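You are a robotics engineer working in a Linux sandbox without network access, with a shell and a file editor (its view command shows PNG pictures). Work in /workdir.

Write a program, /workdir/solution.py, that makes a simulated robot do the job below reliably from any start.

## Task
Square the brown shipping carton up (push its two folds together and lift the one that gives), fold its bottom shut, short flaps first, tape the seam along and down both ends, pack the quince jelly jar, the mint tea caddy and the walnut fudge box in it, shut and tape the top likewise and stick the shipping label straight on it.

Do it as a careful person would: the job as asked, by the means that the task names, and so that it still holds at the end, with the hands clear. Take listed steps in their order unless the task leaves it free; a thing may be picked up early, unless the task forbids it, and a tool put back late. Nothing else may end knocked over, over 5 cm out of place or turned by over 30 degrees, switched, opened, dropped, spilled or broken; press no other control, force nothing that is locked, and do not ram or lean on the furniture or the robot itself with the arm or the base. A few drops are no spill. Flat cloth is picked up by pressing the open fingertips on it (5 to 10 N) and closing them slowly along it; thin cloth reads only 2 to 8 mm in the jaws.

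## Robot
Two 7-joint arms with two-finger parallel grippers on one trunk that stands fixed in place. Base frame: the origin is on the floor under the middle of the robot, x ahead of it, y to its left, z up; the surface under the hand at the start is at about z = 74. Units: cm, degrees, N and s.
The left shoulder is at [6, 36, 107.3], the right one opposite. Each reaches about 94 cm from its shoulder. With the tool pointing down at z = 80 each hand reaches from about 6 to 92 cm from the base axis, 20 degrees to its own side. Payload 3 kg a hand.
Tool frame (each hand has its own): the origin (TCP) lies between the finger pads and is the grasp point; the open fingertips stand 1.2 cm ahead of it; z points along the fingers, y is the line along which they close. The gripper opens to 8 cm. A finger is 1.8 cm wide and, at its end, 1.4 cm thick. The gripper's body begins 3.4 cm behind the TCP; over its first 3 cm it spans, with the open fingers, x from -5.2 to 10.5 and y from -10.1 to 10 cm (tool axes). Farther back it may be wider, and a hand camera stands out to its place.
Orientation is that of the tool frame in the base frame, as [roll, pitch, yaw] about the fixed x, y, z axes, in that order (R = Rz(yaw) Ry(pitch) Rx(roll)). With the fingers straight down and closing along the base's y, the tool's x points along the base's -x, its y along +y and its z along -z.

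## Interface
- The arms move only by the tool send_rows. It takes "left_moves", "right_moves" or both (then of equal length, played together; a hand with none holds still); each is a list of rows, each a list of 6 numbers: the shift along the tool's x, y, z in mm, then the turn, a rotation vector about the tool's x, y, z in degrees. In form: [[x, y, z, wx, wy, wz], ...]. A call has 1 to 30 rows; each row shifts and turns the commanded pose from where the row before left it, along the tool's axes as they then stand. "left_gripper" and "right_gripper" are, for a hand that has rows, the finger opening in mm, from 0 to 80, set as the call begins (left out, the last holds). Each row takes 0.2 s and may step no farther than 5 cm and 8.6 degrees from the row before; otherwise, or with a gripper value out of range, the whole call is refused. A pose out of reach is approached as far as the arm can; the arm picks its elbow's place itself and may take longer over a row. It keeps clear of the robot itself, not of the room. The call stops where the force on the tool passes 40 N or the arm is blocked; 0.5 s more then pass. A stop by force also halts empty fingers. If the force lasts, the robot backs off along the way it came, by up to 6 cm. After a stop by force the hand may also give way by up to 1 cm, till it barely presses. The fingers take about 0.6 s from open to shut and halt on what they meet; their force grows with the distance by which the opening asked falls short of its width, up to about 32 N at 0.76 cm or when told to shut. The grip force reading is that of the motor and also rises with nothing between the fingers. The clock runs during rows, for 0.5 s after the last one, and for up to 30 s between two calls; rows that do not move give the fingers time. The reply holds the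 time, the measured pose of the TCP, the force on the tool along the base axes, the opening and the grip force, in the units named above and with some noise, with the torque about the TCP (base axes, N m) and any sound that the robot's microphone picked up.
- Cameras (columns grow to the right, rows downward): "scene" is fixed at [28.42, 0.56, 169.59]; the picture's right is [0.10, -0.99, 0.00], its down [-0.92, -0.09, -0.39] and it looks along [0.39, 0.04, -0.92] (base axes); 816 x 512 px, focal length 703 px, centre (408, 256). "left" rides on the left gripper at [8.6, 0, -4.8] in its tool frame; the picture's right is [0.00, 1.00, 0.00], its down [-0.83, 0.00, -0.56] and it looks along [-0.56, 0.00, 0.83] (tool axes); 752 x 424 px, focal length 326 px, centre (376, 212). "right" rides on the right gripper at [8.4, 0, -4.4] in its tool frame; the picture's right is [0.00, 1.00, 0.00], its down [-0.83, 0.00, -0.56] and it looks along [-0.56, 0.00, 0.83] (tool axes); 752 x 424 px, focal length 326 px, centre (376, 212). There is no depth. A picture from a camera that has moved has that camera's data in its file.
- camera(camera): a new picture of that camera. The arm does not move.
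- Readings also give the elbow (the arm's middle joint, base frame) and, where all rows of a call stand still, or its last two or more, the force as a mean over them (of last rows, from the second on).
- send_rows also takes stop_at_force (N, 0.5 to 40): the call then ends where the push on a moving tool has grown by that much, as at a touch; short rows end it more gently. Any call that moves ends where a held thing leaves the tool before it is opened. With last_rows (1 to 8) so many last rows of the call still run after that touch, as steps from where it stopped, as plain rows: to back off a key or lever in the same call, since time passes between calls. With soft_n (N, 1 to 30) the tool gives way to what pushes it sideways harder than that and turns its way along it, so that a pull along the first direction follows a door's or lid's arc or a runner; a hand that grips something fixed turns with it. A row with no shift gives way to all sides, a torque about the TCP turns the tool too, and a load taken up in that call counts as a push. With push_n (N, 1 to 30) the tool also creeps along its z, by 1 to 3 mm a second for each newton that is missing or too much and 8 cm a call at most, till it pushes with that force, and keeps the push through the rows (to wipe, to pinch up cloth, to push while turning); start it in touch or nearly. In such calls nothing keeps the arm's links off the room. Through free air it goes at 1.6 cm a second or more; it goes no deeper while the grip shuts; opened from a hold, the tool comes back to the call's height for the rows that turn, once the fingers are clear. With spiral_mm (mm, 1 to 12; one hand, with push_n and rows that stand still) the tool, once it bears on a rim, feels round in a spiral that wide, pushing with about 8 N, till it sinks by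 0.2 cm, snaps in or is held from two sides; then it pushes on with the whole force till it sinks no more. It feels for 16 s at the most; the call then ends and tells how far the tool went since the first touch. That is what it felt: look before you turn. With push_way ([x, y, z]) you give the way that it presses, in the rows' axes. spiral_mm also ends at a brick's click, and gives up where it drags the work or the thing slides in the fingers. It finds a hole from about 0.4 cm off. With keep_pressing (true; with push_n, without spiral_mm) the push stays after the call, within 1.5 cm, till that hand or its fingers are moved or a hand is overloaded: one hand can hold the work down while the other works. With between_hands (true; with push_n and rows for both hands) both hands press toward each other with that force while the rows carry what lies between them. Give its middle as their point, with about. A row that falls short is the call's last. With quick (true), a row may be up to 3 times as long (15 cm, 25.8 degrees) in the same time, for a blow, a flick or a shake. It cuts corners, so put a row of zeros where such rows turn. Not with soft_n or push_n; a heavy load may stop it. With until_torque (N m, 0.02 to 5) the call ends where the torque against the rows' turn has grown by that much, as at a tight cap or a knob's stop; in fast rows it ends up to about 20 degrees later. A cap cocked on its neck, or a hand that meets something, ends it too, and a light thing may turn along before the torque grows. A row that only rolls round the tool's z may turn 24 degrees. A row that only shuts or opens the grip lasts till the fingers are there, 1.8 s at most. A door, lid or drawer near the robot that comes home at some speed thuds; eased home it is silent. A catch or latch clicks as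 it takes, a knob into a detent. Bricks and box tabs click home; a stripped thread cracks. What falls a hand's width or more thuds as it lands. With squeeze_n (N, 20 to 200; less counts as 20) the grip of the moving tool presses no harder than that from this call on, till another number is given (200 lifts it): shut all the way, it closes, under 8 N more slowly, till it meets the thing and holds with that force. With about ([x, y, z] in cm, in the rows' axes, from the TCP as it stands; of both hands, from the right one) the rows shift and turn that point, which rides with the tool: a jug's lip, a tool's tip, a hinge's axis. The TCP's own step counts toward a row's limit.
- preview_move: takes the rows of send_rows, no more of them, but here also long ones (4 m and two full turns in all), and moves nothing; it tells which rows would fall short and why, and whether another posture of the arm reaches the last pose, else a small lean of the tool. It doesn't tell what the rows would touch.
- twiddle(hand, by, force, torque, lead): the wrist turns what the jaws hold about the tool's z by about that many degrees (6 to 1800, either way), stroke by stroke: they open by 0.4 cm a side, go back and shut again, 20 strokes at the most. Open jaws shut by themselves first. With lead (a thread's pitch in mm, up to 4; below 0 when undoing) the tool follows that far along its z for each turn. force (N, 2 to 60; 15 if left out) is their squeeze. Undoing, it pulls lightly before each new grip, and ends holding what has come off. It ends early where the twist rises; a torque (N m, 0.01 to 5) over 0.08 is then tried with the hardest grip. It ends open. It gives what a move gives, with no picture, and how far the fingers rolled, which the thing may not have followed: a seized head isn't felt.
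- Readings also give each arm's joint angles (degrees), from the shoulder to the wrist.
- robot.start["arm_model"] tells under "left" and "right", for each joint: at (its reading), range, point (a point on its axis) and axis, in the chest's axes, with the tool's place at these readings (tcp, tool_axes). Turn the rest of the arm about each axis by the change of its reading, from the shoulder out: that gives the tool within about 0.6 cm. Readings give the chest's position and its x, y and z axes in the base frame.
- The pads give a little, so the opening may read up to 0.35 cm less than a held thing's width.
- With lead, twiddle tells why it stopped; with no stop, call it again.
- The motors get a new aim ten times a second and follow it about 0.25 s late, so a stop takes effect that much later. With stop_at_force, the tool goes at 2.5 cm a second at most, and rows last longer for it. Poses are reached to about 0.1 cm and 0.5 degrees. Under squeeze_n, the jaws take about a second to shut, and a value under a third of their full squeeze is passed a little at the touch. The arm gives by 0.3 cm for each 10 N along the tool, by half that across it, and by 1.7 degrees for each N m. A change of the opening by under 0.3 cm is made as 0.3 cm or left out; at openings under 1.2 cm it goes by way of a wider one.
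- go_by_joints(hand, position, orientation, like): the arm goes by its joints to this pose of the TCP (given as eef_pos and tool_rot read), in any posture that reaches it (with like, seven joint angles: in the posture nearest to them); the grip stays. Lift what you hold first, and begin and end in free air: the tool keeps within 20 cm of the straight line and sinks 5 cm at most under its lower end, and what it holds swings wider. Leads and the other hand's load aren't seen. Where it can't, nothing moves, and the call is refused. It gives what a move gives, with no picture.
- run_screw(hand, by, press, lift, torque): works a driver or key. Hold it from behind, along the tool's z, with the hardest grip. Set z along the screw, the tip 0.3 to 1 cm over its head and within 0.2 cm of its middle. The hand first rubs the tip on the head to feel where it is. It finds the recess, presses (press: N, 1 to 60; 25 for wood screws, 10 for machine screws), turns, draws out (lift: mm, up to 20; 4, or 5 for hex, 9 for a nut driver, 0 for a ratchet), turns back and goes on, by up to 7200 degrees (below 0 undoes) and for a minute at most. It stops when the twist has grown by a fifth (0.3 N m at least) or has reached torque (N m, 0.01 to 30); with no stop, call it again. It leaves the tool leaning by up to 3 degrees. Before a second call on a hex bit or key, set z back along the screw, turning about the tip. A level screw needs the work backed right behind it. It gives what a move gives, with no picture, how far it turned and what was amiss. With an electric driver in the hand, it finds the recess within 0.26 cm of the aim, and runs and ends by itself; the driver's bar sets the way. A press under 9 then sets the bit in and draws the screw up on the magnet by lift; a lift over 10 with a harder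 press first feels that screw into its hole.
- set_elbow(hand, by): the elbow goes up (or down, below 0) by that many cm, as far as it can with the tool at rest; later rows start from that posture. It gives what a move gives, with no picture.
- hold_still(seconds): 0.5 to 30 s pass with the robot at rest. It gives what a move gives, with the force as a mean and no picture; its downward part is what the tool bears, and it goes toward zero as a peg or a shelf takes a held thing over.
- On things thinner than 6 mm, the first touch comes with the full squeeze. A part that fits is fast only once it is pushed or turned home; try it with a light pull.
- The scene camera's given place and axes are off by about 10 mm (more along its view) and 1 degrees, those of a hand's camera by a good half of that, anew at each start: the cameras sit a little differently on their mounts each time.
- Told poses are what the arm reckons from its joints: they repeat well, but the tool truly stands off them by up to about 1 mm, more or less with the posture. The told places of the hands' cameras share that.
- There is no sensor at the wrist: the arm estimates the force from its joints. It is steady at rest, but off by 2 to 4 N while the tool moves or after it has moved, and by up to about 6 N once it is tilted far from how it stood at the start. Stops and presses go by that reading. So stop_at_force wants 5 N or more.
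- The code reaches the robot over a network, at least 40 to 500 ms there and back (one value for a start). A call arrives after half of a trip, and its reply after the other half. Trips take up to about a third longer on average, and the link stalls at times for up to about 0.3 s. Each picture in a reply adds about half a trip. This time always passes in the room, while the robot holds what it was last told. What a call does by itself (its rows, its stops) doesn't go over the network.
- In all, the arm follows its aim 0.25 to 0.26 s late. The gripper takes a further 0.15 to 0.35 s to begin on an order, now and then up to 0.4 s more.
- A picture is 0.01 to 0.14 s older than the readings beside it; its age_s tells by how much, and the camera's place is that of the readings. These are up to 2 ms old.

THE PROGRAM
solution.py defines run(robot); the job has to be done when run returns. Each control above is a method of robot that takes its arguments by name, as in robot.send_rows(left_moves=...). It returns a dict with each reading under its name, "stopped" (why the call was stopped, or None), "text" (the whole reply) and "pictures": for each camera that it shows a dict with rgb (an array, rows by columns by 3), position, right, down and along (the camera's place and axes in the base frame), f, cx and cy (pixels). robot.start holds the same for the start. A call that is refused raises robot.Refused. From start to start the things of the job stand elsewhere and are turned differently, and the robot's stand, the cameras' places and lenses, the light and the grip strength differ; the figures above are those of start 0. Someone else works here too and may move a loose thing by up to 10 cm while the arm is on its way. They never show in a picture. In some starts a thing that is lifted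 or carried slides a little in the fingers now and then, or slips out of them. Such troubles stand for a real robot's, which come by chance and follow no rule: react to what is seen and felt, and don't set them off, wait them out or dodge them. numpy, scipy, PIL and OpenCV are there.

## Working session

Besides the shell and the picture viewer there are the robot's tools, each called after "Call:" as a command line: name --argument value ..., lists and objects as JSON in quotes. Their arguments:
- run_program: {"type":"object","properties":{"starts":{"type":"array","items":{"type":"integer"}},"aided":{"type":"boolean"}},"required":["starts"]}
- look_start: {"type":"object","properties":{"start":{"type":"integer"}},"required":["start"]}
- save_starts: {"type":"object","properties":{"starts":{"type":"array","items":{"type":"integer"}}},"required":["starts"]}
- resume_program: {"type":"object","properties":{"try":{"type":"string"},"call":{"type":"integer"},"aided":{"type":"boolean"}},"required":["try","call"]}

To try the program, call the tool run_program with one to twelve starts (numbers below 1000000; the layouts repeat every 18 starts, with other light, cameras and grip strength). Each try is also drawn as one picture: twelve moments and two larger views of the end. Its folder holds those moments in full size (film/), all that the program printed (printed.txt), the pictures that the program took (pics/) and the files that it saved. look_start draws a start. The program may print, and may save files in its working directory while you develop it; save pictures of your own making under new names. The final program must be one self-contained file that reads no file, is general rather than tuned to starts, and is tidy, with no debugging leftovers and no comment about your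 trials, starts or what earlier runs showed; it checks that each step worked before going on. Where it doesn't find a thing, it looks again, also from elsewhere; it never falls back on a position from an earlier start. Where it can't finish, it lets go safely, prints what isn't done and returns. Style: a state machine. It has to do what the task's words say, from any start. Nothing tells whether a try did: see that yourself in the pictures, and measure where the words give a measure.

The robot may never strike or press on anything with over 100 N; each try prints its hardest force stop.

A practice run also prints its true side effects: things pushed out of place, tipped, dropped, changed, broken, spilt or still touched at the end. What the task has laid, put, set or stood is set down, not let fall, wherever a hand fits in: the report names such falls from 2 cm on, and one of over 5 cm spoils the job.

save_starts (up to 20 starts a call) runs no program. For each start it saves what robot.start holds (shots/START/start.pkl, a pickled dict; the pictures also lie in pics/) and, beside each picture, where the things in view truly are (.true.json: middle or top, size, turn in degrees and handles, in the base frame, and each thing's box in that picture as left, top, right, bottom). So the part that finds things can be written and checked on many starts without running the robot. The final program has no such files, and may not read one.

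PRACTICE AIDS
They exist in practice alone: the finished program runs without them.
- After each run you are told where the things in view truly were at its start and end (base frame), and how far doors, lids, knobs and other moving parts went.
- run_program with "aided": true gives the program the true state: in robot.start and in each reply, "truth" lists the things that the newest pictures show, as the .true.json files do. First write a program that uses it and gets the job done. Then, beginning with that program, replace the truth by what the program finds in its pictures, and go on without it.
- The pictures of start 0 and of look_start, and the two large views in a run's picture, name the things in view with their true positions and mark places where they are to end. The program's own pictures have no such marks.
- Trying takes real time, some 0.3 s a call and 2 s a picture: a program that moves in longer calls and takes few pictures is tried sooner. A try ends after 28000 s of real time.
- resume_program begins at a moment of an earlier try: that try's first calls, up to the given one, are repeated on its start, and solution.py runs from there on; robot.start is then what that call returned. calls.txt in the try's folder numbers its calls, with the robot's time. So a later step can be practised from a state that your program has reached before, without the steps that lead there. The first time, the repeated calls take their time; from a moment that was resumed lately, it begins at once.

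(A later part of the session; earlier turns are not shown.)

```bash
cd /workdir; cat src/a_geometry.py src/b_views.py src/c_models.py
```

```text
"""Squares, shuts, tapes, packs and labels a shipping carton with two arms. Units: cm, degrees, N."""
import collections
import contextlib
import copy
import functools
import itertools
import math
import re

import cv2
import numpy as np
from scipy.optimize import least_squares
from scipy.spatial.transform import Rotation

# ---------------------------------------------------------------- geometry

X, Y, Z = np.eye(3)
TABLE = 74.0
HANDS = {'left': 1, 'right': -1}


def unit(v):
    v = np.asarray(v, float)
    return v / np.linalg.norm(v)


def sin(degrees):
    return math.sin(math.radians(degrees))


def cos(degrees):
    return math.cos(math.radians(degrees))


def wrap(angle, period=360):
    return (angle + period / 2) % period - period / 2


def turn(axis, degrees):
    x, y, z = axis
    K = np.array([[0, -z, y], [z, 0, -x], [-y, x, 0]])
    return np.eye(3) + sin(degrees) * K + (1 - cos(degrees)) * K @ K


def axes(z, x):
    """Rotation with the given z axis and its x axis as near as can be to x."""
    z = unit(z)
    x = unit(np.asarray(x, float) - z * np.dot(x, z))
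    return np.column_stack([x, np.cross(z, x), z])


def pose(position, R=np.eye(3)):
    T = np.eye(4)
    T[:3, :3], T[:3, 3] = R, position
    return T


def level(position, yaw):
    return pose(position, turn(Z, yaw))


def yaw_of(T):
    return math.degrees(math.atan2(T[1, 0], T[0, 0]))


def apply(T, points):
    return np.asarray(points, float) @ T[:3, :3].T + T[:3, 3]


def local(T, points):
    return (np.asarray(points, float) - T[:3, 3]) @ T[:3, :3]


def in_base(frames, parts, vectors, points=True):
    """Points or directions in the base frame, each given in the frame of its part."""
    return np.einsum('nij,nj->ni', frames[parts, :3, :3], vectors) + points * frames[parts, :3, 3]


def shifted(T, by):
    return pose(T[:3, 3] + np.asarray(by, float), T[:3, :3])


def lifted(T, height):
    return pose([T[0, 3], T[1, 3], height], T[:3, :3])


def placed(R, tool_point, place):
    """Pose with rotation R that puts a point of the tool at a place."""
    return pose(np.asarray(place, float) - R @ np.asarray(tool_point, float), R)


def blend(A, B, share):
    spin = Rotation.from_matrix(A[:3, :3].T @ B[:3, :3]).as_rotvec()
    return pose(A[:3, 3] + share * (B[:3, 3] - A[:3, 3]), A[:3, :3] @ Rotation.from_rotvec(share * spin).as_matrix())


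def apart(A, B):
    """Distance and angle between two poses."""
    angle = Rotation.from_matrix(A[:3, :3].T @ B[:3, :3]).magnitude()
    return float(np.linalg.norm(A[:3, 3] - B[:3, 3])), math.degrees(angle)


def both(make):
    """What make gives for each side (1 is left), by hand."""
    return {hand: make(side) for hand, side in HANDS.items()}


def other_hand(hand):
    return 'right' if hand == 'left' else 'left'


DOWN = axes(-Z, -X)


# ---------------------------------------------------------------- pictures

DIRECTIONS = 12
STILL = np.zeros((1, 3))

# Colours, as the logarithms of red over green, blue over green and green, each with its spread.
COLOURS = {
    'mat': ((-.1, -.25, 4.4), (.17, .17, 1.5)), 'card': ((.33, -.46, 4.3), (.2, .25, 2)),
    'gift board': ((.28, -.5, 4.6), (.2, .22, 1.1)), 'mailing board': ((.24, -.38, 4.8), (.22, .25, 1.2)),
    'jar': ((.3, -.78, 4.6), (.25, .3, 1.3)), 'caddy': ((-.45, -.58, 4.4), (.33, .35, 1.3)),
    'fudge': ((.12, -.19, 5.1), (.23, .23, 1.1)), 'label': ((.04, -.05, 5.35), (.23, .23, 1)),
    'gun': ((1, -.1, 4.2), (.6, .45, 1.6)),
}


class View:
    """A hand camera's picture with the camera's pose."""

    def __init__(self, hand, picture, mount=np.eye(4)):
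        self.hand, self.rgb = hand, np.ascontiguousarray(picture['rgb'])
        self.f, self.centre = picture['f'], np.array([picture['cx'], picture['cy']], float) - .5
        self.told = pose(picture['position'], axes(picture['along'], picture['right']))
        self.T = self.told @ mount
        self.size = np.array(self.rgb.shape[1::-1])
        self.maps = {}

    def project(self, points):
        p = local(self.T, points)
        return self.centre + self.f * p[..., :2] / np.maximum(p[..., 2:], 1e-3)

    def rays(self, pixels):
        p = (np.asarray(pixels, float) - self.centre) / self.f
        return np.concatenate([p, np.ones_like(p[..., :1])], -1)

    def free(self, pixels, margin=3):
        """Which pixels lie inside the picture and clear of the camera's own open fingers."""
        u, v = np.moveaxis(self.rays(pixels)[..., :2], -1, 0)
        inside = ((pixels >= margin) & (pixels <= self.size - 1 - margin)).all(-1)
        return inside & ~((v > .2) & (abs(u) > .3) & (abs(u) < .62 + 1.3 * (v - .2)))

    def usable(self):
        return np.array([self.free(np.column_stack(np.broadcast_arrays(np.arange(self.size[0]), row))) for row in range(self.size[1])])

    def tones(self):
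        return cv2.GaussianBlur(np.log(self.rgb + np.float32(10)), (0, 0), .9)

    def gaps(self):
        """For each direction, the distance in tenths of a pixel from each pixel to the nearest edge that runs that way."""
        dx, dy = (cv2.Sobel(self.tones, -1, *order, scale=125) for order in ((1, 0), (0, 1)))
        edges = (cv2.Canny(np.int16(dx), np.int16(dy), 35, 80, L2gradient=True) > 0) & self.usable
        a, b = (cv2.GaussianBlur(term.sum(2), (0, 0), 1.5) for term in (-2 * dx * dy, dy * dy - dx * dx))
        direction = np.arctan2(a, b) * DIRECTIONS / (2 * np.pi)
        clear = (np.uint8(~edges | (abs(wrap(direction - k, DIRECTIONS)) > 1)) for k in range(DIRECTIONS))
        return np.array([cv2.convertScaleAbs(cv2.distanceTransform(mask, cv2.DIST_L2, 3).clip(0, 25), alpha=10) for mask in clear])

    def support(self, tolerance, direction, row, column):
        """Near 1 on an edge that runs in this direction, and near 0 on average, however busy the picture is."""
        near = np.exp(-.5 * (np.arange(256, dtype=np.float32) / (10 * tolerance)) ** 2)
        if tolerance not in self.maps:
            self.maps[tolerance] = np.array([cv2.blur(near[gaps], (61, 61))[::8, ::8].copy() for gaps in self.gaps])
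        return (near[self.gaps[direction, row, column]] - self.maps[tolerance][direction, row >> 3, column >> 3]) * self.usable[row, column]

    def likeness(self, colour, points, shifts=STILL):
        """For each shift of the points: 1 where they have this colour, -1 where they have another, 0 where they are not seen."""
        if colour not in self.maps:
            middle, spread = np.float32(COLOURS[colour])
            off = (self.tones @ np.float32([[1, 0, 0], [-1, -1, 1], [0, 1, 0]]) - middle) / spread
            self.maps[colour] = np.int8((200 * np.exp(-.5 * (off ** 2).sum(2) ** 2) - 100) * self.usable)
        return self.maps[colour][self.trace(points, Z, shifts)[1:]] / 100

    def trace(self, points, tangents=Z, shifts=STILL):
        """For each shift of the points: the direction of their tangents in the picture, their row and their column."""
        R = self.T[:3, :3]
        x, y, z = np.float32(local(self.T, points).T)[:, None] + np.float32(shifts @ R).T[..., None]
        u, v = x / np.maximum(z, 1e-3), y / np.maximum(z, 1e-3)
        dx, dy, dz = np.float32(tangents @ R).T
        direction = np.int32(np.arctan2(dy - v * dz, dx - u * dz) * (DIRECTIONS / np.pi) + (DIRECTIONS + .5)) % DIRECTIONS
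        column, row = (np.int32(np.clip(self.f * w + float(c + .5), 0, n - 1)) for w, c, n in zip((u, v), self.centre, self.size))
        return direction, row, column

    def edge_near(self, pixels, normals, reach):
        """How far along each normal the clearest edge within reach lies, and whether there is one."""
        steps = np.arange(-reach - 1, reach + 1.1, .5)
        slope = 0
        for aside in (-1.5, 0, 1.5):
            line = (pixels + aside * normals[:, ::-1] * [1, -1])[:, None] + steps[:, None] * normals[:, None]
            tones = cv2.remap(self.tones, np.float32(line), None, cv2.INTER_LINEAR)
            slope = slope + (tones[:, 2:] - tones[:, :-2]) / 3
        slope = np.linalg.norm(slope, axis=2)
        before, at, after = slope[:, :-2], slope[:, 1:-1], slope[:, 2:]
        merit = np.sqrt(at) * ((at >= before) & (at > after) & (at > .03)) * np.exp(-(steps[2:-2] / reach) ** 2)
        best = np.arange(len(pixels)), merit.argmax(1)
        between = (after - before)[best] / np.maximum((2 * at - before - after)[best], 1e-6) / 4
        return steps[2:-2][best[1]] + between, merit[best] > 0


def calibrate(views):
    """Corrections to the told mounts of the hand cameras, from features matched between overlapping views."""
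    sift, matcher, found = cv2.SIFT_create(2500, contrastThreshold=.012), cv2.BFMatcher(), []
    for view in views:
        grey = cv2.cvtColor(view.rgb, cv2.COLOR_RGB2GRAY)
        keys, marks = sift.detectAndCompute(np.uint8(255 * np.sqrt(grey / 255)), None)
        pixels = np.array([k.pt for k in keys]) - .25
        keep = view.free(pixels) & (np.array([k.size for k in keys]) < 12)
        found.append((view.rays(pixels[keep]), np.sqrt(marks[keep] / marks[keep].sum(1, keepdims=True))))
    pairs = []
    for i, j in itertools.combinations(range(len(views)), 2):
        good = [a for a, b in matcher.knnMatch(found[i][1], found[j][1], k=2) if a.distance < .8 * b.distance]
        pairs.append((views[i], views[j], found[i][0][[m.queryIdx for m in good]], found[j][0][[m.trainIdx for m in good]]))

    def mounts(p):
        return {hand: pose(q[:3], Rotation.from_rotvec(q[3:], degrees=True).as_matrix()) for hand, q in zip(HANDS, p.reshape(2, 6))}

    def misses(p):
        M, out = mounts(p), []
        for a, b, ra, rb in pairs:
            T = np.linalg.inv(a.told @ M[a.hand]) @ b.told @ M[b.hand]
            E = np.cross(T[:3, 3], T[:3, :3].T).T
            la, lb = rb @ E.T, ra @ E
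            out.append(a.f * (ra * la).sum(1) / np.sqrt((la[:, :2] ** 2 + lb[:, :2] ** 2).sum(1) + 1e-12))
        return np.concatenate(out)

    p = np.zeros(12)
    for scale, gate in ((3, 14), (1, 6), (.4, 2)):
        use = abs(misses(p)) < gate
        p = least_squares(lambda q: np.r_[misses(q)[use], q * .6], p, loss='cauchy', f_scale=scale).x
    return mounts(p), int((abs(misses(p)) < .8).sum())


# ---------------------------------------------------------------- the things of the job

LENGTH, WIDTH, CARD, FLAP = 11., 7.5, .35, 7.6   # half inner length, half inner width, thickness, flap depth
SHORT_HINGE, LONG_HINGE, LID = 4.7, 5.1, 5.3     # heights over the middle of the walls
FLAT = 2.                                        # angle between the walls of the flat carton
BOARD = 1.2
GIFTS = {'jar': 7.1, 'caddy': 7.5, 'fudge': 4.}  # heights, in the order of packing
ROUND = 'jar', 'caddy'
BOARDS = {'gift board': tuple(GIFTS), 'mailing board': ('gun', 'label')}
LABEL = np.array([5.7, 3.8, 8.7])                # half length, half width, height on the feeder

# Room that each thing takes up, as ranges of x, y and z in its own frame, whose origin is on the table.
BULK = {
    'mailing board': [((-16.5, 16.5), (-13.75, 13.75), (-2, BOARD))],
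    'gift board': [((-14.5, 14.5), (-5, 5), (-2, BOARD))],
    'label': [((-3.3, 8.5), (-6, 6), (0, 8.7)), ((-5.7, 0), (-3.8, 3.8), (8, 8.8))],
    'gun': [((-15.3, 0), (-2.7, -.7), (0, 5.6)), ((-1.7, 9.3), (-2, 4), (0, 7)), ((1, 6.6), (-4.6, 6.5), (0, 7)),
            ((9, 15.4), (-6.3, 0), (0, 7))],
    'jar': [((-2.7, 2.7), (-2.7, 2.7), (0, 8.3))],
    'caddy': [((-2.6, 2.6), (-2.6, 2.6), (0, 8.7))],
    'fudge': [((-2.3, 2.3), (-3.75, 3.75), (0, 5.2))],
}


def lattice(*ranges):
    """Points about a centimetre apart that fill a box."""
    return np.array(list(itertools.product(*(np.linspace(a, b, 2 + int((b - a) / 1.3)) for a, b in ranges))))


def hand_points(opening):
    fingers = [lattice((-.9, .9), sorted(side * np.array([opening / 2, opening / 2 + thick])), height)
               for side in (1, -1) for thick, height in ((1.4, (0, 1.2)), (2.6, (-3.4, -1)))]
    return np.vstack(fingers + [lattice((-2.1, 2.9), (-10.1, 10.1), (-6, -3.4)), lattice((-5.2, -2.1), (-3, 3), (-7, -5.5)),
                                lattice((2.9, 10.9), (-2.6, 2.6), (-6, -4.6))])


def clearance(points, things):
    """Least distance from the points to any of the things; below zero inside one."""
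    least = math.inf
    for name, T in things.items():
        p = local(T, points)
        for box in np.array(BULK[name]):
            out = abs(p - box.mean(1)) - np.diff(box)[:, 0] / 2
            least = min(least, (np.linalg.norm(np.maximum(out, 0), axis=1) + np.minimum(out.max(1), 0)).min())
    return least


def rectangle(x, y, z, count=60):
    """Points and tangents along a level rectangle."""
    corners = np.array([(x[0], y[0], z), (x[1], y[0], z), (x[1], y[1], z), (x[0], y[1], z)])
    sides = np.roll(corners, -1, 0) - corners
    counts = np.ceil(count * abs(sides).sum(1) / abs(sides).sum())
    return np.array([[*(corner + side * (k + .5) / n), *unit(side)] for corner, side, n in zip(corners, sides, counts) for k in np.arange(n)])


def ring(x, y, z, radius):
    return np.array([[x + radius * cos(a), y + radius * sin(a), z, -sin(a), cos(a), 0] for a in range(0, 360, 10)])


# The outline of each thing's top, and the part of the top that has its colour.
TOPS = {
    'mailing board': (rectangle((-16.5, 16.5), (-13.75, 13.75), BOARD), lattice((-15, 15), (-12, 12), (BOARD, BOARD))[::26]),
    'gift board': (rectangle((-14.5, 14.5), (-5, 5), BOARD), lattice((-13.5, 13.5), (-4, 4), (BOARD, BOARD))[::10]),
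    'label': (rectangle((-5.8, 5.8), (-3.85, 3.85), 8.8), lattice((-5, 5), (-3.2, 3.2), (8.7, 8.7))[::6]),
    'gun': (np.vstack([rectangle((-15.3, -2.3), (-2.7, -.7), 5.4, 40), ring(3.8, .95, 6.6, 3.75), ring(3.8, .95, 6.6, 5.5)]),
            lattice((-14.5, -3), (-1.7, -1.7), (5.6, 5.6))[::4]),
    'jar': (ring(0, 0, 8.25, 2.6), ring(0, 0, 8.3, 1.7)[::4, :3]),
    'caddy': (ring(0, 0, 8.6, 2.58), ring(0, 0, 8.7, 1.7)[::4, :3]),
    'fudge': (rectangle((-2.3, 2.3), (-3.75, 3.75), 5.2, 40), lattice((-1.7, 1.7), (-3, 3), (5.2, 5.2))[::4]),
}


def plate_rims(halves):
    """Points along the rims of plates: the plate of each, its place and tangent there, and the two faces that meet at it."""
    rims = []
    for part, half in enumerate(halves):
        for along, a, b in itertools.product((0, 1), (1, -1), (1, -1)):
            tangent, faces = np.eye(3)[along], a * np.eye(3)[1 - along] + b * Z
            if part < 4 or faces[1] >= 0:
                rims += [(part, faces * half + at * tangent, tangent, faces)
                         for at in np.linspace(.6 - half[along], half[along] - .6, round(2 * half[along]))]
    return [np.array(column) for column in zip(*rims)]


class Model:
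    """Something that stands at a place, turned by a yaw, and is made of parts that each have a frame."""
    colour_weight = .12

    def changed(self, **changes):
        other = copy.deepcopy(self)
        vars(other).update(changes)
        return other

    def nudged(self, by):
        return self.changed(place=self.place + by[:2], yaw=wrap(self.yaw + by[2]))


class Thing(Model):
    """A rigid thing that stands level, known by its top."""

    def __init__(self, name, T):
        self.name, self.place, self.height, self.yaw = name, T[:2, 3], T[2, 3], yaw_of(T)
        self.slack = np.array([3, 3, 10. * (name not in ROUND)])
        if name in ROUND:
            self.colour_weight = .3

    @property
    def T(self):
        return level([*self.place, self.height], self.yaw)

    def frames(self):
        return self.T[None]

    def faces(self, frames):
        return apply(frames[0], TOPS[self.name][1])

    def edges(self, frames, eye, depth=1):
        outline = TOPS[self.name][0]
        return np.zeros(len(outline), int), outline[:, :3], outline[:, 3:]


class Carton(Model):
    """The carton as four walls and eight flaps.

    In its frame, x runs along the seam and z toward the end that is being worked on. That end is up when the
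    carton stands and faces the robot when it lies on a short wall. Flaps are listed for that end and then the
    other, each as +x, +y, -x, -y, in degrees folded inward. skew is the angle between the walls.
    """
    name = 'card'
    WALLS = np.array([(WIDTH, SHORT_HINGE, CARD / 2), (LENGTH, LONG_HINGE, CARD / 2)] * 2)
    HALVES = np.vstack([WALLS] + [WALLS * [1, 0, 1] + [-.3, FLAP / 2, 0]] * 2)
    RIMS = plate_rims(HALVES)

    def __init__(self, place, yaw, lying, skew=90.):
        self.place, self.yaw, self.lying, self.skew = np.array(place[:2], float), yaw, lying, skew
        self.flaps = np.zeros((2, 4))
        self.taped = [False, False]

    @property
    def foot(self):
        return LID if self.taped[1] else LONG_HINGE + FLAP

    @property
    def T(self):
        if not self.lying:
            return level([*self.place, TABLE + self.foot], self.yaw)
        R = turn(Z, self.yaw) @ turn(Y, -90) @ turn(Z, 90 - self.skew)
        return pose([*self.place, TABLE + CARD + LENGTH * sin(self.skew)], R)

    @property
    def slack(self):
        """How freely place, yaw, skew and the upper flaps may be fitted."""
        return np.array([3, 3, 10, 10 * (self.skew > 10)] + [0 if self.lying or self.taped[0] else 5] * 4)

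    def nudged(self, by):
        other = super().nudged(by)
        other.skew += by[3]
        other.flaps[0] += by[4:]
        return other

    def frames(self):
        """Frames of the walls and of the flaps, with x along the plate and z across its thickness."""
        short = np.array([cos(self.skew), sin(self.skew), 0])
        along = np.array([short, -X, -short, X])
        out = np.cross(along, Z)
        middles = np.array([LENGTH * X, WIDTH * short, -LENGTH * X, -WIDTH * short]) + CARD / 2 * out
        frames = np.tile(np.eye(4), (3, 4, 1, 1))
        frames[:, :, :3, 0], frames[0, :, :3, 1], frames[0, :, :3, 3] = along, Z, middles
        for flaps, end, angles in zip(frames[1:], (Z, -Z), np.radians(self.flaps)[..., None]):
            flaps[:, :3, 1] = end * np.cos(angles) - out * np.sin(angles)
            flaps[:, :3, 3] = middles + self.WALLS[:, 1:2] * end + FLAP / 2 * flaps[:, :3, 1]
        frames[..., :3, 2] = np.cross(frames[..., :3, 0], frames[..., :3, 1])
        return self.T @ frames.reshape(-1, 4, 4)

    def faces(self, frames):
        spots = self.HALVES[:, None] * [(a, b, 0) for a in (-.75, 0, .75) for b in (-.6, .6)]
        return (spots @ frames[:, :3, :3].swapaxes(1, 2) + frames[:, None, :3, 3]).reshape(-1, 3)

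    def edges(self, frames, eye, depth=1):
        """The points that outline a plate as seen from eye and that no other plate hides, or with more depth, backs."""
        parts, points, tangents, faces = self.RIMS
        eyes = np.einsum('ni,nij->nj', eye - frames[:, :3, 3], frames[:, :3, :3])
        outline = (faces * eyes[parts] > self.HALVES[parts]).sum(1) == 1
        parts, points, tangents = parts[outline], points[outline], tangents[outline]
        rays = (in_base(frames, parts, points) - eye) @ frames[:, :3, :3] + 1e-9
        a, b = ((side * self.HALVES - eyes)[:, None] / rays for side in (1, -1))
        hits = np.minimum(a, b).max(2) < np.minimum(np.maximum(a, b).min(2), depth)
        hinged = np.where((parts < 4) & (tangents[:, 0] > 0), parts + np.where(points[:, 1] > 0, 4, 8), parts)
        hits[[parts, hinged], np.arange(len(parts))] = False
        seen = ~hits.any(0)
        return parts[seen], points[seen], tangents[seen]

    def flipped(self):
        """The carton with its other end as the one that is being worked on."""
        return self.changed(skew=180 - self.skew, flaps=self.flaps[::-1, [2, 1, 0, 3]], taped=self.taped[::-1])

    def postures(self):
        """The ways in which the carton may have come to rest if a step went wrong."""
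        standing = self.changed(lying=False, skew=90., taped=[False, self.taped[1]])
        ways = [standing, standing.changed(lying=True, yaw=0)]
        if self.taped[1]:
            return ways + [standing.flipped()]
        return ways + [Carton(self.place, 0, True, FLAT)]

    def facing(self, yaw):
        """The standing carton, described from whichever of its two ends brings its yaw nearer to this one."""
        if abs(wrap(self.yaw - yaw)) <= 90:
            return self
        return self.changed(yaw=wrap(self.yaw + 180), flaps=np.roll(self.flaps, 2, 1))

    def grounded(self, T, gap=0):
        """Pose T of the carton, moved up or down to leave this gap to the table."""
        ends = [LID if taped else LONG_HINGE + FLAP for taped in self.taped]
        corners = list(itertools.product((-LENGTH - CARD, LENGTH + CARD), (-WIDTH - CARD, WIDTH + CARD), (ends[0], -ends[1])))
        return shifted(T, Z * (TABLE + gap - apply(T, corners)[:, 2].min()))
```

```bash
cd /workdir; cat src/d_finding.py src/e_arms.py src/f_poses.py
```

```text
# ---------------------------------------------------------------- finding things

def merit(model, views, tolerance, shifts=STILL):
    """For each shift of the model: how well the pictures bear out its edges, and how well its colour."""
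    frames, edges, colour, count = model.frames(), 0, 0, 0
    for view in views:
        parts, points, tangents = model.edges(frames, view.T[:3, 3])
        spots = view.trace(in_base(frames, parts, points), in_base(frames, parts, tangents, False), shifts)
        edges, count = edges + view.support(tolerance, *spots).sum(1), count + len(parts)
        colour = colour + view.likeness(model.name, model.faces(frames), shifts).mean(1)
    return edges / count, colour / len(views), count


def search(model, views, reach, swing, step, spin, keep=1):
    """The best placings of a model, on a grid of shifts and turns about where it stands."""
    xs, ys, yaws = (np.arange(-(most // by), most // by + 1) * by for most, by in zip((*np.broadcast_to(reach, 2), swing), (step, step, spin)))
    shifts = np.array(list(itertools.product(xs, ys, [0])))
    scale = np.mean([view.f / np.linalg.norm(view.T[:3, 3] - model.T[:3, 3]) for view in views])
    tolerance = min((2, 3.5, 6), key=lambda pixels: abs(pixels - .6 * step * scale))
    scores = []
    for yaw in yaws:
        turned = model.changed(yaw=model.yaw + yaw)
        merits = (merit(turned, views, tolerance, some) for some in np.array_split(shifts, 1 + len(shifts) // 1000))
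        scores.append(np.concatenate([edges + model.colour_weight * colour for edges, colour, _ in merits]))
    scores, found = np.array(scores), []
    for _ in range(keep):
        i, j = np.unravel_index(scores.argmax(), scores.shape)
        found.append(model.changed(place=model.place + shifts[j, :2], yaw=wrap(model.yaw + yaws[i])))
        scores[np.ix_(abs(yaws - yaws[i]) <= 3 * spin, abs(shifts - shifts[j]).max(1) <= 2 * step)] = -9
    return found


def sightings(model, view, reach, depth=1):
    """The model's edge points that are in view, the normals there, and where the picture has an edge near them, if it has."""
    frames = model.frames()
    parts, points, tangents = model.edges(frames, view.T[:3, 3], depth)
    pixels, further = (view.project(in_base(frames, parts, points + k * tangents)) for k in (0, .1))
    normals = (further - pixels)[:, ::-1] * [1, -1]
    normals /= np.linalg.norm(normals, axis=1, keepdims=True) + 1e-9
    offsets, met = view.edge_near(pixels, normals, reach)
    return [column[view.free(pixels)] for column in (met, parts, points, normals, pixels + offsets[:, None] * normals)]


def fit(model, views, reaches=(5, 3, 2)):
    """Draws a model onto the edges in the pictures."""
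    for reach in reaches:
        marks = [[column[met] for column in columns] for met, *columns in (sightings(model, view, reach) for view in views)]

        def misses(by):
            frames = model.nudged(by * model.slack).frames()
            return np.concatenate([((view.project(in_base(frames, parts, points)) - goals) * normals).sum(1)
                                   for view, (parts, points, normals, goals) in zip(views, marks)] + [by])

        model = model.nudged(least_squares(misses, 0. * model.slack, loss='cauchy', f_scale=reach / 3, ftol=1e-3).x * model.slack)
    return model


def borne_out(model, views):
    """The share of the model's outline that lies on edges in the pictures."""
    frames, gaps = model.frames(), []
    for view in views:
        parts, points, tangents = model.edges(frames, view.T[:3, 3], depth=9)
        spots = view.trace(in_base(frames, parts, points), in_base(frames, parts, tangents, False))
        gaps += list(view.gaps[spots][view.usable[spots[1:]]])
    return np.less(gaps, 22).sum() / max(len(gaps), 25)


def settle_flaps(carton, views):
    """Tries each upper flap at all angles and leaves it at the one that the pictures bear out best."""
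    for flap in (1, 3, 0, 2):
        options = []
        for change in np.arange(-168, 169, 6):
            other = carton.changed()
            other.flaps[0, flap] += change
            if -125 < other.flaps[0, flap] < (100 if flap % 2 else 150):
                options.append((worth(other, views) - 3 * min(abs(change) / 30, 1), other))
        carton = max(options, key=lambda option: option[0])[1]
    return carton


def worth(model, views):
    edges, colour, count = merit(model, views, 2)
    return (edges[0] - .25 + model.colour_weight * colour[0]) * count


def best(options, views, count=1):
    return sorted(options, key=lambda option: -worth(option, views))[:count]


def find_carton(views, guess, reach=12, swing=24):
    """The carton near where and as it is guessed to be, or None if the pictures do not bear that out."""
    flat, loose = guess.skew < 10, guess.flaps[:, ::2].max() < 30
    skews = [guess.skew] if flat else (78, 90, 102) if loose else [90]
    rough = [found for skew in skews for found in search(guess.changed(skew=skew), views, reach, swing, 1.2, 6, keep=3)]
    finer = [search(option.changed(skew=option.skew + change), views, 1.5, 6, .5, 2)[0]
             for option in rough for change in ([0] if flat else (-4, 0, 4))]
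    carton, = best([fit(option, views, (5, 3)) for option in best(finer, views, 4)], views)
    for _ in range(2):
        if len(views) > 1 and carton.slack.all():
            carton = settle_flaps(carton, views)
        carton = fit(carton, views)
    return carton if borne_out(carton, views) > .58 else None


def find_lost_carton(views, carton):
    found = [find_carton(views, posture, 18, 90) for posture in carton.postures()]
    return max(filter(None, found), key=lambda option: worth(option, views), default=None)


def find_thing(name, views, guess, reach=13, swing=45, shaded=False):
    """The pose of a thing near the guessed one and at its height, or None if the pictures show none."""
    radius = np.linalg.norm(TOPS[name][0][:, :2], axis=1).max()
    spin, turns = min(15, 75 / radius), name not in ROUND
    rough = search(Thing(name, guess), views, reach, swing * turns, min(1.3, radius / 3), spin, keep=5)
    finer = [search(option, views, 1.3, spin * turns, .3, spin / 3)[0] for option in rough]
    thing, = best([fit(option, views) for option in best(finer, views, 4)], views)
    if borne_out(thing, views) > .6 and (shaded or merit(thing, views, 2)[1][0] > -.15):
        return thing.T


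def find_edge(views):
    """The x of the mat's near edge."""
    xs = np.arange(30, 75, .25)
    rows = np.array([(x, y, TABLE) for x in xs for y in range(-20, 21, 2)])
    mat = sum(view.likeness('mat', rows) for view in views).reshape(len(xs), -1).mean(1)
    rise = np.convolve(mat, np.repeat([1, -1], 10), 'valid')
    return xs[rise.argmax() + 10] if rise.max() > 10 else None


def find_all(views):
    """The mat's edge, the flat carton and the other things by name, each None if it is not seen."""
    middle, table = level([72, 0, TABLE], 0), (26, 56)
    things = {name: find_thing(name, views, middle, table, 90) for names in BOARDS.values() for name in names}
    for board, names in BOARDS.items():
        places = [things[name][:3, 3] for name in names if things[name] is not None]
        things[board] = find_thing(board, views, pose(np.mean(places, 0)), 5.5, 90, shaded=True) if places else None
    return find_edge(views), find_carton(views, Carton(middle[:3, 3], 0, True, FLAT), (20, 30), 30), things


def find_stuck_label(views, carton):
    """The pose of the label's middle on the carton's top, or None."""
    T = find_thing('label', views, shifted(carton.T, (LID - LABEL[2]) * Z), 10)
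    return None if T is None else shifted(T, LABEL[2] * Z)


def is_taped(views, carton):
    """Whether there is tape on both sides of the seam all along it. Next to bare card it is more orange, or it shines."""
    spots = np.array([[(x, y, LID) for x in np.arange(-10, 10.1)] for y in (-.7, .7, -5, 5)])
    taped = False
    for view in views:
        spot = view.trace(apply(carton.T, spots.reshape(-1, 3)))[1:]
        _, green, blue = view.tones[spot].reshape(4, -1, 3).T.swapaxes(1, 2)
        bluer, brighter = (tone[:2] - np.median(tone[2:]) for tone in (blue - green, green))
        taped = taped | view.usable[spot].reshape(4, -1)[:2] & ((bluer < -.15) | (bluer > .1) & (brighter > .1))
    return taped.mean(1).min() > .85


def find_sag(view, tool):
    """By how many degrees the nose of the held gun has turned away from the hand, or None if its handle is not made out.

    The handle runs close by the hand's camera, and its two edges meet in the direction in which it points.
    """
    rows, middle = np.arange(10, int(.7 * view.size[1]), 6), int(view.centre[0])
    rise, shares, planes = np.gradient(view.tones[rows], axis=1), np.linspace(0, 1, len(rows)), []
    for side in (1, -1):
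        edges = np.clip(np.minimum(np.linalg.norm(rise, axis=2), 4 * side * (rise[..., 0] - rise[..., 1])), 0, .15)
        tops, bottoms = np.meshgrid(middle - side * np.arange(-80, middle), middle - side * np.arange(-50, 200))
        score = sum(line[np.int32(tops + share * (bottoms - tops) + .5)] for line, share in zip(edges, shares)) / len(rows)
        top, bottom = tops.flat[score.argmax()], bottoms.flat[score.argmax()]
        pixels = np.column_stack([top + shares * (bottom - top), rows])
        offsets, met = view.edge_near(pixels, np.tile([1., 0], (len(rows), 1)), 2)
        if score.max() < .06 or met.mean() < .7:
            return None
        slope, start = np.polyfit(rows[met], (pixels[:, 0] + offsets)[met], 1)
        planes.append(np.cross(*view.rays([(start, 0), (start + slope, 1)])))
    x, _, z = np.cross(*planes) @ view.T[:3, :3].T @ tool[:3, :3]
    sag = math.degrees(math.atan(-z / x))
    return sag if abs(sag) < 15 else None


# ---------------------------------------------------------------- arms

class Setback(Exception):
    """A step did not go as planned."""


class OutOfReach(Setback):
    """An arm stopped short of a pose."""


CAMERA = pose([8.5, 0, -4.6], axes([-.562, 0, .827], Y))
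PARK = both(lambda side: pose([52, 34 * side, 113], DOWN))
EASY_JOINTS = both(lambda side: np.array([-side, -16, 5 * side, 130, side, 62, 3 * side], float))


def sight(eye, target, heading=None):
    """Tool pose that puts the hand's camera at eye, looking at target."""
    along = unit(np.subtract(target, eye))
    ahead = Z if heading is None else [cos(heading), sin(heading), 1]
    return pose(eye, axes(along, np.cross(ahead, along))) @ np.linalg.inv(CAMERA)


def row(A, B):
    spin = Rotation.from_matrix(A[:3, :3].T @ B[:3, :3]).as_rotvec(degrees=True)
    return [*(10 * local(A, B[:3, 3])).tolist(), *spin.tolist()]


class Arms:
    """The robot's controls, in terms of poses in the base frame."""

    def __init__(self, robot):
        self.robot, self.reading, self.sounds = robot, robot.start, []
        self.settle()

    def at(self, hand):
        R = Rotation.from_euler('xyz', self.reading[hand + '_tool_rot'], degrees=True).as_matrix()
        return pose(self.reading[hand + '_eef_pos'], R)

    def force(self, hand):
        return np.array(self.reading[hand + '_ft_force'])

    def width(self, hand):
        return self.reading[hand + '_grip_width']

    def settle(self):
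        """Takes the measured poses as the commanded ones, as the robot does after a stop."""
        self.aim = {hand: self.at(hand) for hand in HANDS}

    def call(self, control, **arguments):
        try:
            self.reading = getattr(self.robot, control)(**arguments)
        except self.robot.Refused as refusal:
            self.settle()
            raise Setback(f'a motion was refused ({refusal})')
        self.sounds += re.findall(r'\w+', ' '.join(re.findall(r'heard:(.*)', self.reading['text'])))
        return self.reading['stopped']

    def wait(self, seconds):
        self.call('hold_still', seconds=seconds)

    def picture(self, hand):
        return self.robot.camera(camera=hand)['pictures'][hand]

    def move(self, left=None, right=None, step=4., spin=8., rest=0, grip=None, **options):
        """Takes the hands through a pose or a list of poses each. Tells whether a touch ended the motion."""
        ways = {hand: np.reshape(way, (-1, 4, 4)) for hand, way in zip(HANDS, (left, right)) if way is not None}
        track = {hand: [self.aim[hand]] for hand in ways}
        for goals in zip(*ways.values()):
            legs = [(poses[-1], goal) for poses, goal in zip(track.values(), goals)]
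            count = max(1, math.ceil(np.max([np.divide(apart(*leg), (step, spin)) for leg in legs]) - 1e-6))
            for poses, leg in zip(track.values(), legs):
                poses += [blend(*leg, k / count) for k in range(1, count + 1)]
        rows = {hand: [row(a, b) for a, b in zip(poses, poses[1:])] + [[0.] * 6] * rest for hand, poses in track.items()}
        if grip is not None:
            options.update({hand + '_gripper': float(min(grip, 80)) for hand in ways})
        for first in range(0, max(map(len, rows.values())), 30):
            stopped = self.call('send_rows', **{hand + '_moves': rows[hand][first:first + 30] for hand in ways}, **options)
            if stopped:
                self.settle()
                if 'stop_at_force' in options and 'changed by' in stopped:
                    return True
                raise Setback(stopped)
            self.aim.update({hand: poses[min(first + 30, len(poses) - 1)] for hand, poses in track.items()})
            short = any(np.max(np.divide(apart(self.aim[hand], self.at(hand)), (3.5, 12))) > 1 for hand in ways)
            if short or 'push_n' in options or 'out of reach' in self.reading['text']:
                self.aim.update({hand: self.at(hand) for hand in ways})
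            if short and 'push_n' not in options:
                raise OutOfReach('a pose was out of reach')
        return False

    def nudge(self, hand, by, **options):
        return self.move(**{hand: shifted(self.aim[hand], by)}, **options)

    def grip(self, hand, opening, **options):
        """Sets the opening in mm and returns the width between the fingers in cm."""
        self.nudge(hand, [0, 0, 0], grip=opening, rest=5, **options)
        return self.width(hand)

    def stroke(self, hand, by, toward, force, idle, step=.4, lead_in=3):
        """Moves a hand along a surface while it presses toward it. idle is its force reading out of touch."""
        T, push = self.aim[hand], float(np.clip(force - idle @ toward, 1, 30))
        self.move(**{hand: [T] * lead_in + [shifted(T, by)]}, step=step, push_n=push, push_way=(toward @ T[:3, :3]).tolist())

    def rips(self):
        """How often tape was heard to take hold since it last snapped."""
        return list(itertools.takewhile(lambda sound: sound != 'snap', reversed(self.sounds))).count('rip')

    def jump(self, hand, T, like):
        """Goes to a pose by the joints, into the posture nearest to the given one."""
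        angles = Rotation.from_matrix(T[:3, :3]).as_euler('xyz', degrees=True)
        stopped = self.call('go_by_joints', hand=hand, position=T[:3, 3].tolist(), orientation=angles.tolist(),
                            like=[float(q) for q in like])
        self.settle()
        if stopped:
            raise Setback(stopped)

    def twisted(self, hand):
        return abs(self.reading[hand + '_joint angles'] - EASY_JOINTS[hand])[[0, 2, 4]].max() > 55

    def park(self, *hands):
        """Brings hands that are clear of the work to their resting poses, in an untwisted posture."""
        with contextlib.suppress(OutOfReach):
            self.move(**{hand: PARK[hand] for hand in hands}, spin=7, grip=80)
        for hand in hands:
            if abs(self.reading[hand + '_joint angles'] - EASY_JOINTS[hand]).max() > 25:
                self.jump(hand, PARK[hand], EASY_JOINTS[hand])
        self.aim.update({hand: self.at(hand) for hand in hands})


# ---------------------------------------------------------------- where the hands go

TIP = 1.2
SIDEWAYS = axes(-Z, -Y)
FOLD, FOLD_OPENING, FOLD_OFFSET = 19.4, 14, -2.4   # the TCP's y at the touch, the opening, the TCP's x
ROLLER = np.array([-17., -3.3, .2])
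PROD = 8.                                          # from the grip to where a sagging gun is pushed back
GUN_GRIP = pose([-3.1, -1.7, 4.2], DOWN)
GUN_CARRY = pose([62, -20, 117], axes(Y, Z))
GUN_JOINTS = [0, 10, -5, 115, 88, 95, 50]
LABEL_JOINTS = [-5, 25, 15, 123, -150, 30, 60]

# Eye, target and heading of the left camera's first views; the right one takes their mirror images.
SURVEY = np.array([[44, 26, 122, 74, 12, 74, -10], [58, 42, 118, 76, 8, 74, -70],
                   [42, 20, 110, 90, 14, 78, 25], [58, 24, 118, 68, 18, 74, -25]], float)
LOOKS = np.array([[-13, 23, 33], [-20, 17, 31], [-4, 24, 30]], float)

# For each gift: the tool's roll and yaw in the carton, the grip in the gift's frame, and the TCP's way down.
Berth = collections.namedtuple('Berth', 'roll yaw grip width way')
BERTHS = {
    'jar': Berth(12, -90, [0, 0, 6.1], 5.4, [[0, 4.15, 16], [0, 4.15, 6.3]]),
    'caddy': Berth(0, 0, [0, 0, 6.8], 5.2, [[4.4, 1.2, 18.5], [4.4, 1.2, 12], [5.7, 1.5, 11], [5.7, 1.5, 7.4]]),
    'fudge': Berth(5, -90, [0, 1.5, 3.9], 4.6, [[-.6, -1.7, 16], [-.6, -1.7, 5.4]]),
}


def sweep(first, last):
    return np.linspace(first, last, 1 + math.ceil(abs(last - first) / 10))


def rising_fold_pose(F, y, angle):
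    """Left fingertips on the fold that rises, from its place y in the flat carton's frame F."""
    press = np.interp(angle, (5, 10, 24, 45, 52, 62, 72, 87), (1.3, .8, -.4, -1.2, -1.2, -1.75, -1.8, -2.9))
    sink = np.interp(angle, (2, 26, 52, 62, 87), (0, .8, .8, .2, -.2))
    return F @ pose([FOLD_OFFSET, y - press - 22.3 * (1 - cos(angle)) + drift(angle), .62 + 22.3 * sin(angle) - sink], SIDEWAYS)


def resting_fold_pose(F, y, angle):
    """Right fingertips behind the fold that stays down, leaning away as the wall rises."""
    lean = np.interp(angle, (52, 62, 72), (0, 14, 22))
    return F @ placed(turn(X, lean) @ SIDEWAYS, [-.9, 0, TIP], [FOLD_OFFSET, y + 2.1 + drift(angle), .2 + lean / 24])


def drift(angle):
    """How far the carton is slid to the left while it opens, to leave room for bending it past square."""
    return np.interp(angle, (62, 72, 80, 87), (0, 2, 6, 11))


def beside_fold(F, side, gap, z=TIP + .2):
    return F @ pose([FOLD_OFFSET, side * (FOLD + gap), z], SIDEWAYS)


def fold_room(F, things):
    """Clearance of the left and of the right hand at the folds of a flat carton whose frame is F."""
    hand = hand_points(FOLD_OPENING / 10)
    ways = [beside_fold(F, 1, 0)], [beside_fold(F, -1, 0)] + [resting_fold_pose(F, -FOLD, angle) for angle in (62, 66)]
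    return np.array([clearance(np.vstack([apply(T, hand) for T in way]), things) for way in ways])


def best_slide(F, things, edge):
    """The shift of the flat carton that leaves the hands most room at its folds, and that room."""
    outline = apply(F, lattice((-12.7, 12.7), (-18.6, 18.6), (.5, .5)))
    options = [(fold_room(F, things).min(), np.zeros(3))]
    for x in np.arange(edge + 3 - F[0, 3], 3, 1.5):
        slide = np.array([x, 0, 0])
        for _ in range(5):
            left, right = np.minimum(fold_room(shifted(F, slide), things), 1.8)
            slide[1] += (left - right) / 2
        if min(clearance(outline + share * slide, things) for share in (.25, .5, .75, 1)) > -.2:
            options.append((fold_room(shifted(F, slide), things).min(), slide))
    room, slide = max(options, key=lambda option: min(option[0], 1.8) * (1 - .015 * np.linalg.norm(option[1])))
    return slide, min(room, 1.8)


def beside_flap(reach, hinge, angle, radius, off):
    """Distance from the carton's middle and height of a point beside a flap, outside it if off > 0."""
    return reach - radius * sin(angle) + off * cos(angle), hinge + radius * cos(angle) + off * sin(angle)


def short_flap_pose(C, side, angle, y=0):
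    """One open finger against the outside of a short flap."""
    radius = np.interp(angle, (0, 25, 45, 65, 85, 110, 135), (6, 5.5, 4.8, 4.2, 3.6, 3.3, 3.2))
    x, z = beside_flap(LENGTH + .15, SHORT_HINGE, angle, radius, .2)
    edge = np.interp(angle, (65, 85), (5.4, 4))
    return C @ placed(turn(Y, 20 * side) @ axes(-Z, Y), [0, -side * edge, TIP], [side * x, y, z])


def at_long_flap(C, side, lean, tool_point, x, y, z):
    return C @ placed(turn(X, -lean * side) @ axes(-Z, side * Y), tool_point, [x, side * y, z])


def long_flap_pose(C, side, angle, x=0, lean=33):
    """Both fingertips against the outside of a long flap."""
    radius = np.interp(angle, (0, 25, 45, 65, 80, 95), (6, 5.7, 5.2, 4.4, 3.8, 3.4))
    edge = np.interp(angle + lean, (78, 98), (-.9, .9))
    return at_long_flap(C, side, lean, [edge, 0, TIP], x, *beside_flap(WIDTH + .15, LONG_HINGE, angle, radius, .2))


def spreading_pose(C, side, angle):
    """Both fingertips against the inside of a long flap."""
    radius = np.interp(angle, (-125, -95, -75, -25), (4.2, 4.6, 5, 5.4))
    lean = np.interp(angle, (-95, -75, -50, -25), (0, 10, 20, 25))
    edge = np.interp(angle, (-95, -75), (-.9, .9))
    return at_long_flap(C, side, lean, [edge, 0, TIP], 0, *beside_flap(WIDTH + .15, LONG_HINGE, angle, radius, -.2))


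def raising_pose(C, side, angle, gap=0):
    """The sides of the fingers against the edge of a long flap that leans outward."""
    y, z = beside_flap(WIDTH + .15, LONG_HINGE, angle, FLAP, 0)
    return at_long_flap(C, side, np.interp(angle, (-70, -58, -45, -30), (30, 20, 5, 0)), [-.9, 0, -.4], 0, y + gap, z)


def clamp_pose(C, side, half):
    """Fingertips flat on a long wall, near the end next to the robot."""
    up = turn(Y, -30) @ Z
    return C @ placed(axes(-side * cos(8) * Y - sin(8) * up, up), [.7, 0, TIP], [-7, side * half, 1.5])


def seam_hold_pose(C, x, z, lean):
    """A fingertip on either side of the seam."""
    return C @ placed(turn(Y, -lean) @ DOWN, [.9, 0, TIP], [x, 0, z])


def gun_pose(C, sag, x, z, lean):
    """The gun's roller in the plane of the seam, its handle leaning toward the robot."""
    return C @ placed(turn(Y, -lean) @ axes(Y, Z), ROLLER - ROLLER[0] * sin(sag) * Z, [x, 0, z])


def prod_pose(depth):
    """The left fingertips facing the side of the carried gun, this far ahead of the right hand's TCP."""
    return placed(axes(-cos(20) * Y - sin(20) * Z, Z), TIP * Z, apply(GUN_CARRY, [-PROD, 1, depth]))


def gift_tool(name):
    berth = BERTHS[name]
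    return turn(X, berth.roll) @ turn(Z, berth.yaw) @ DOWN


def packing_poses(C, name):
    """The hand's way from above the carton down to where it sets this gift."""
    berth = BERTHS[name]
    way = [C @ pose(np.subtract(point, LID * Z), gift_tool(name)) for point in berth.way]
    return [lifted(way[0], TABLE + 19.5 + berth.grip[2])] + way


def label_pose(F, x, z, pitch):
    """The hand pitched forward with one finger over the other, as it holds the label's end."""
    return F @ placed(axes([sin(pitch), 0, -cos(pitch)], -Y), [0, 0, TIP], [x, 0, z])
```

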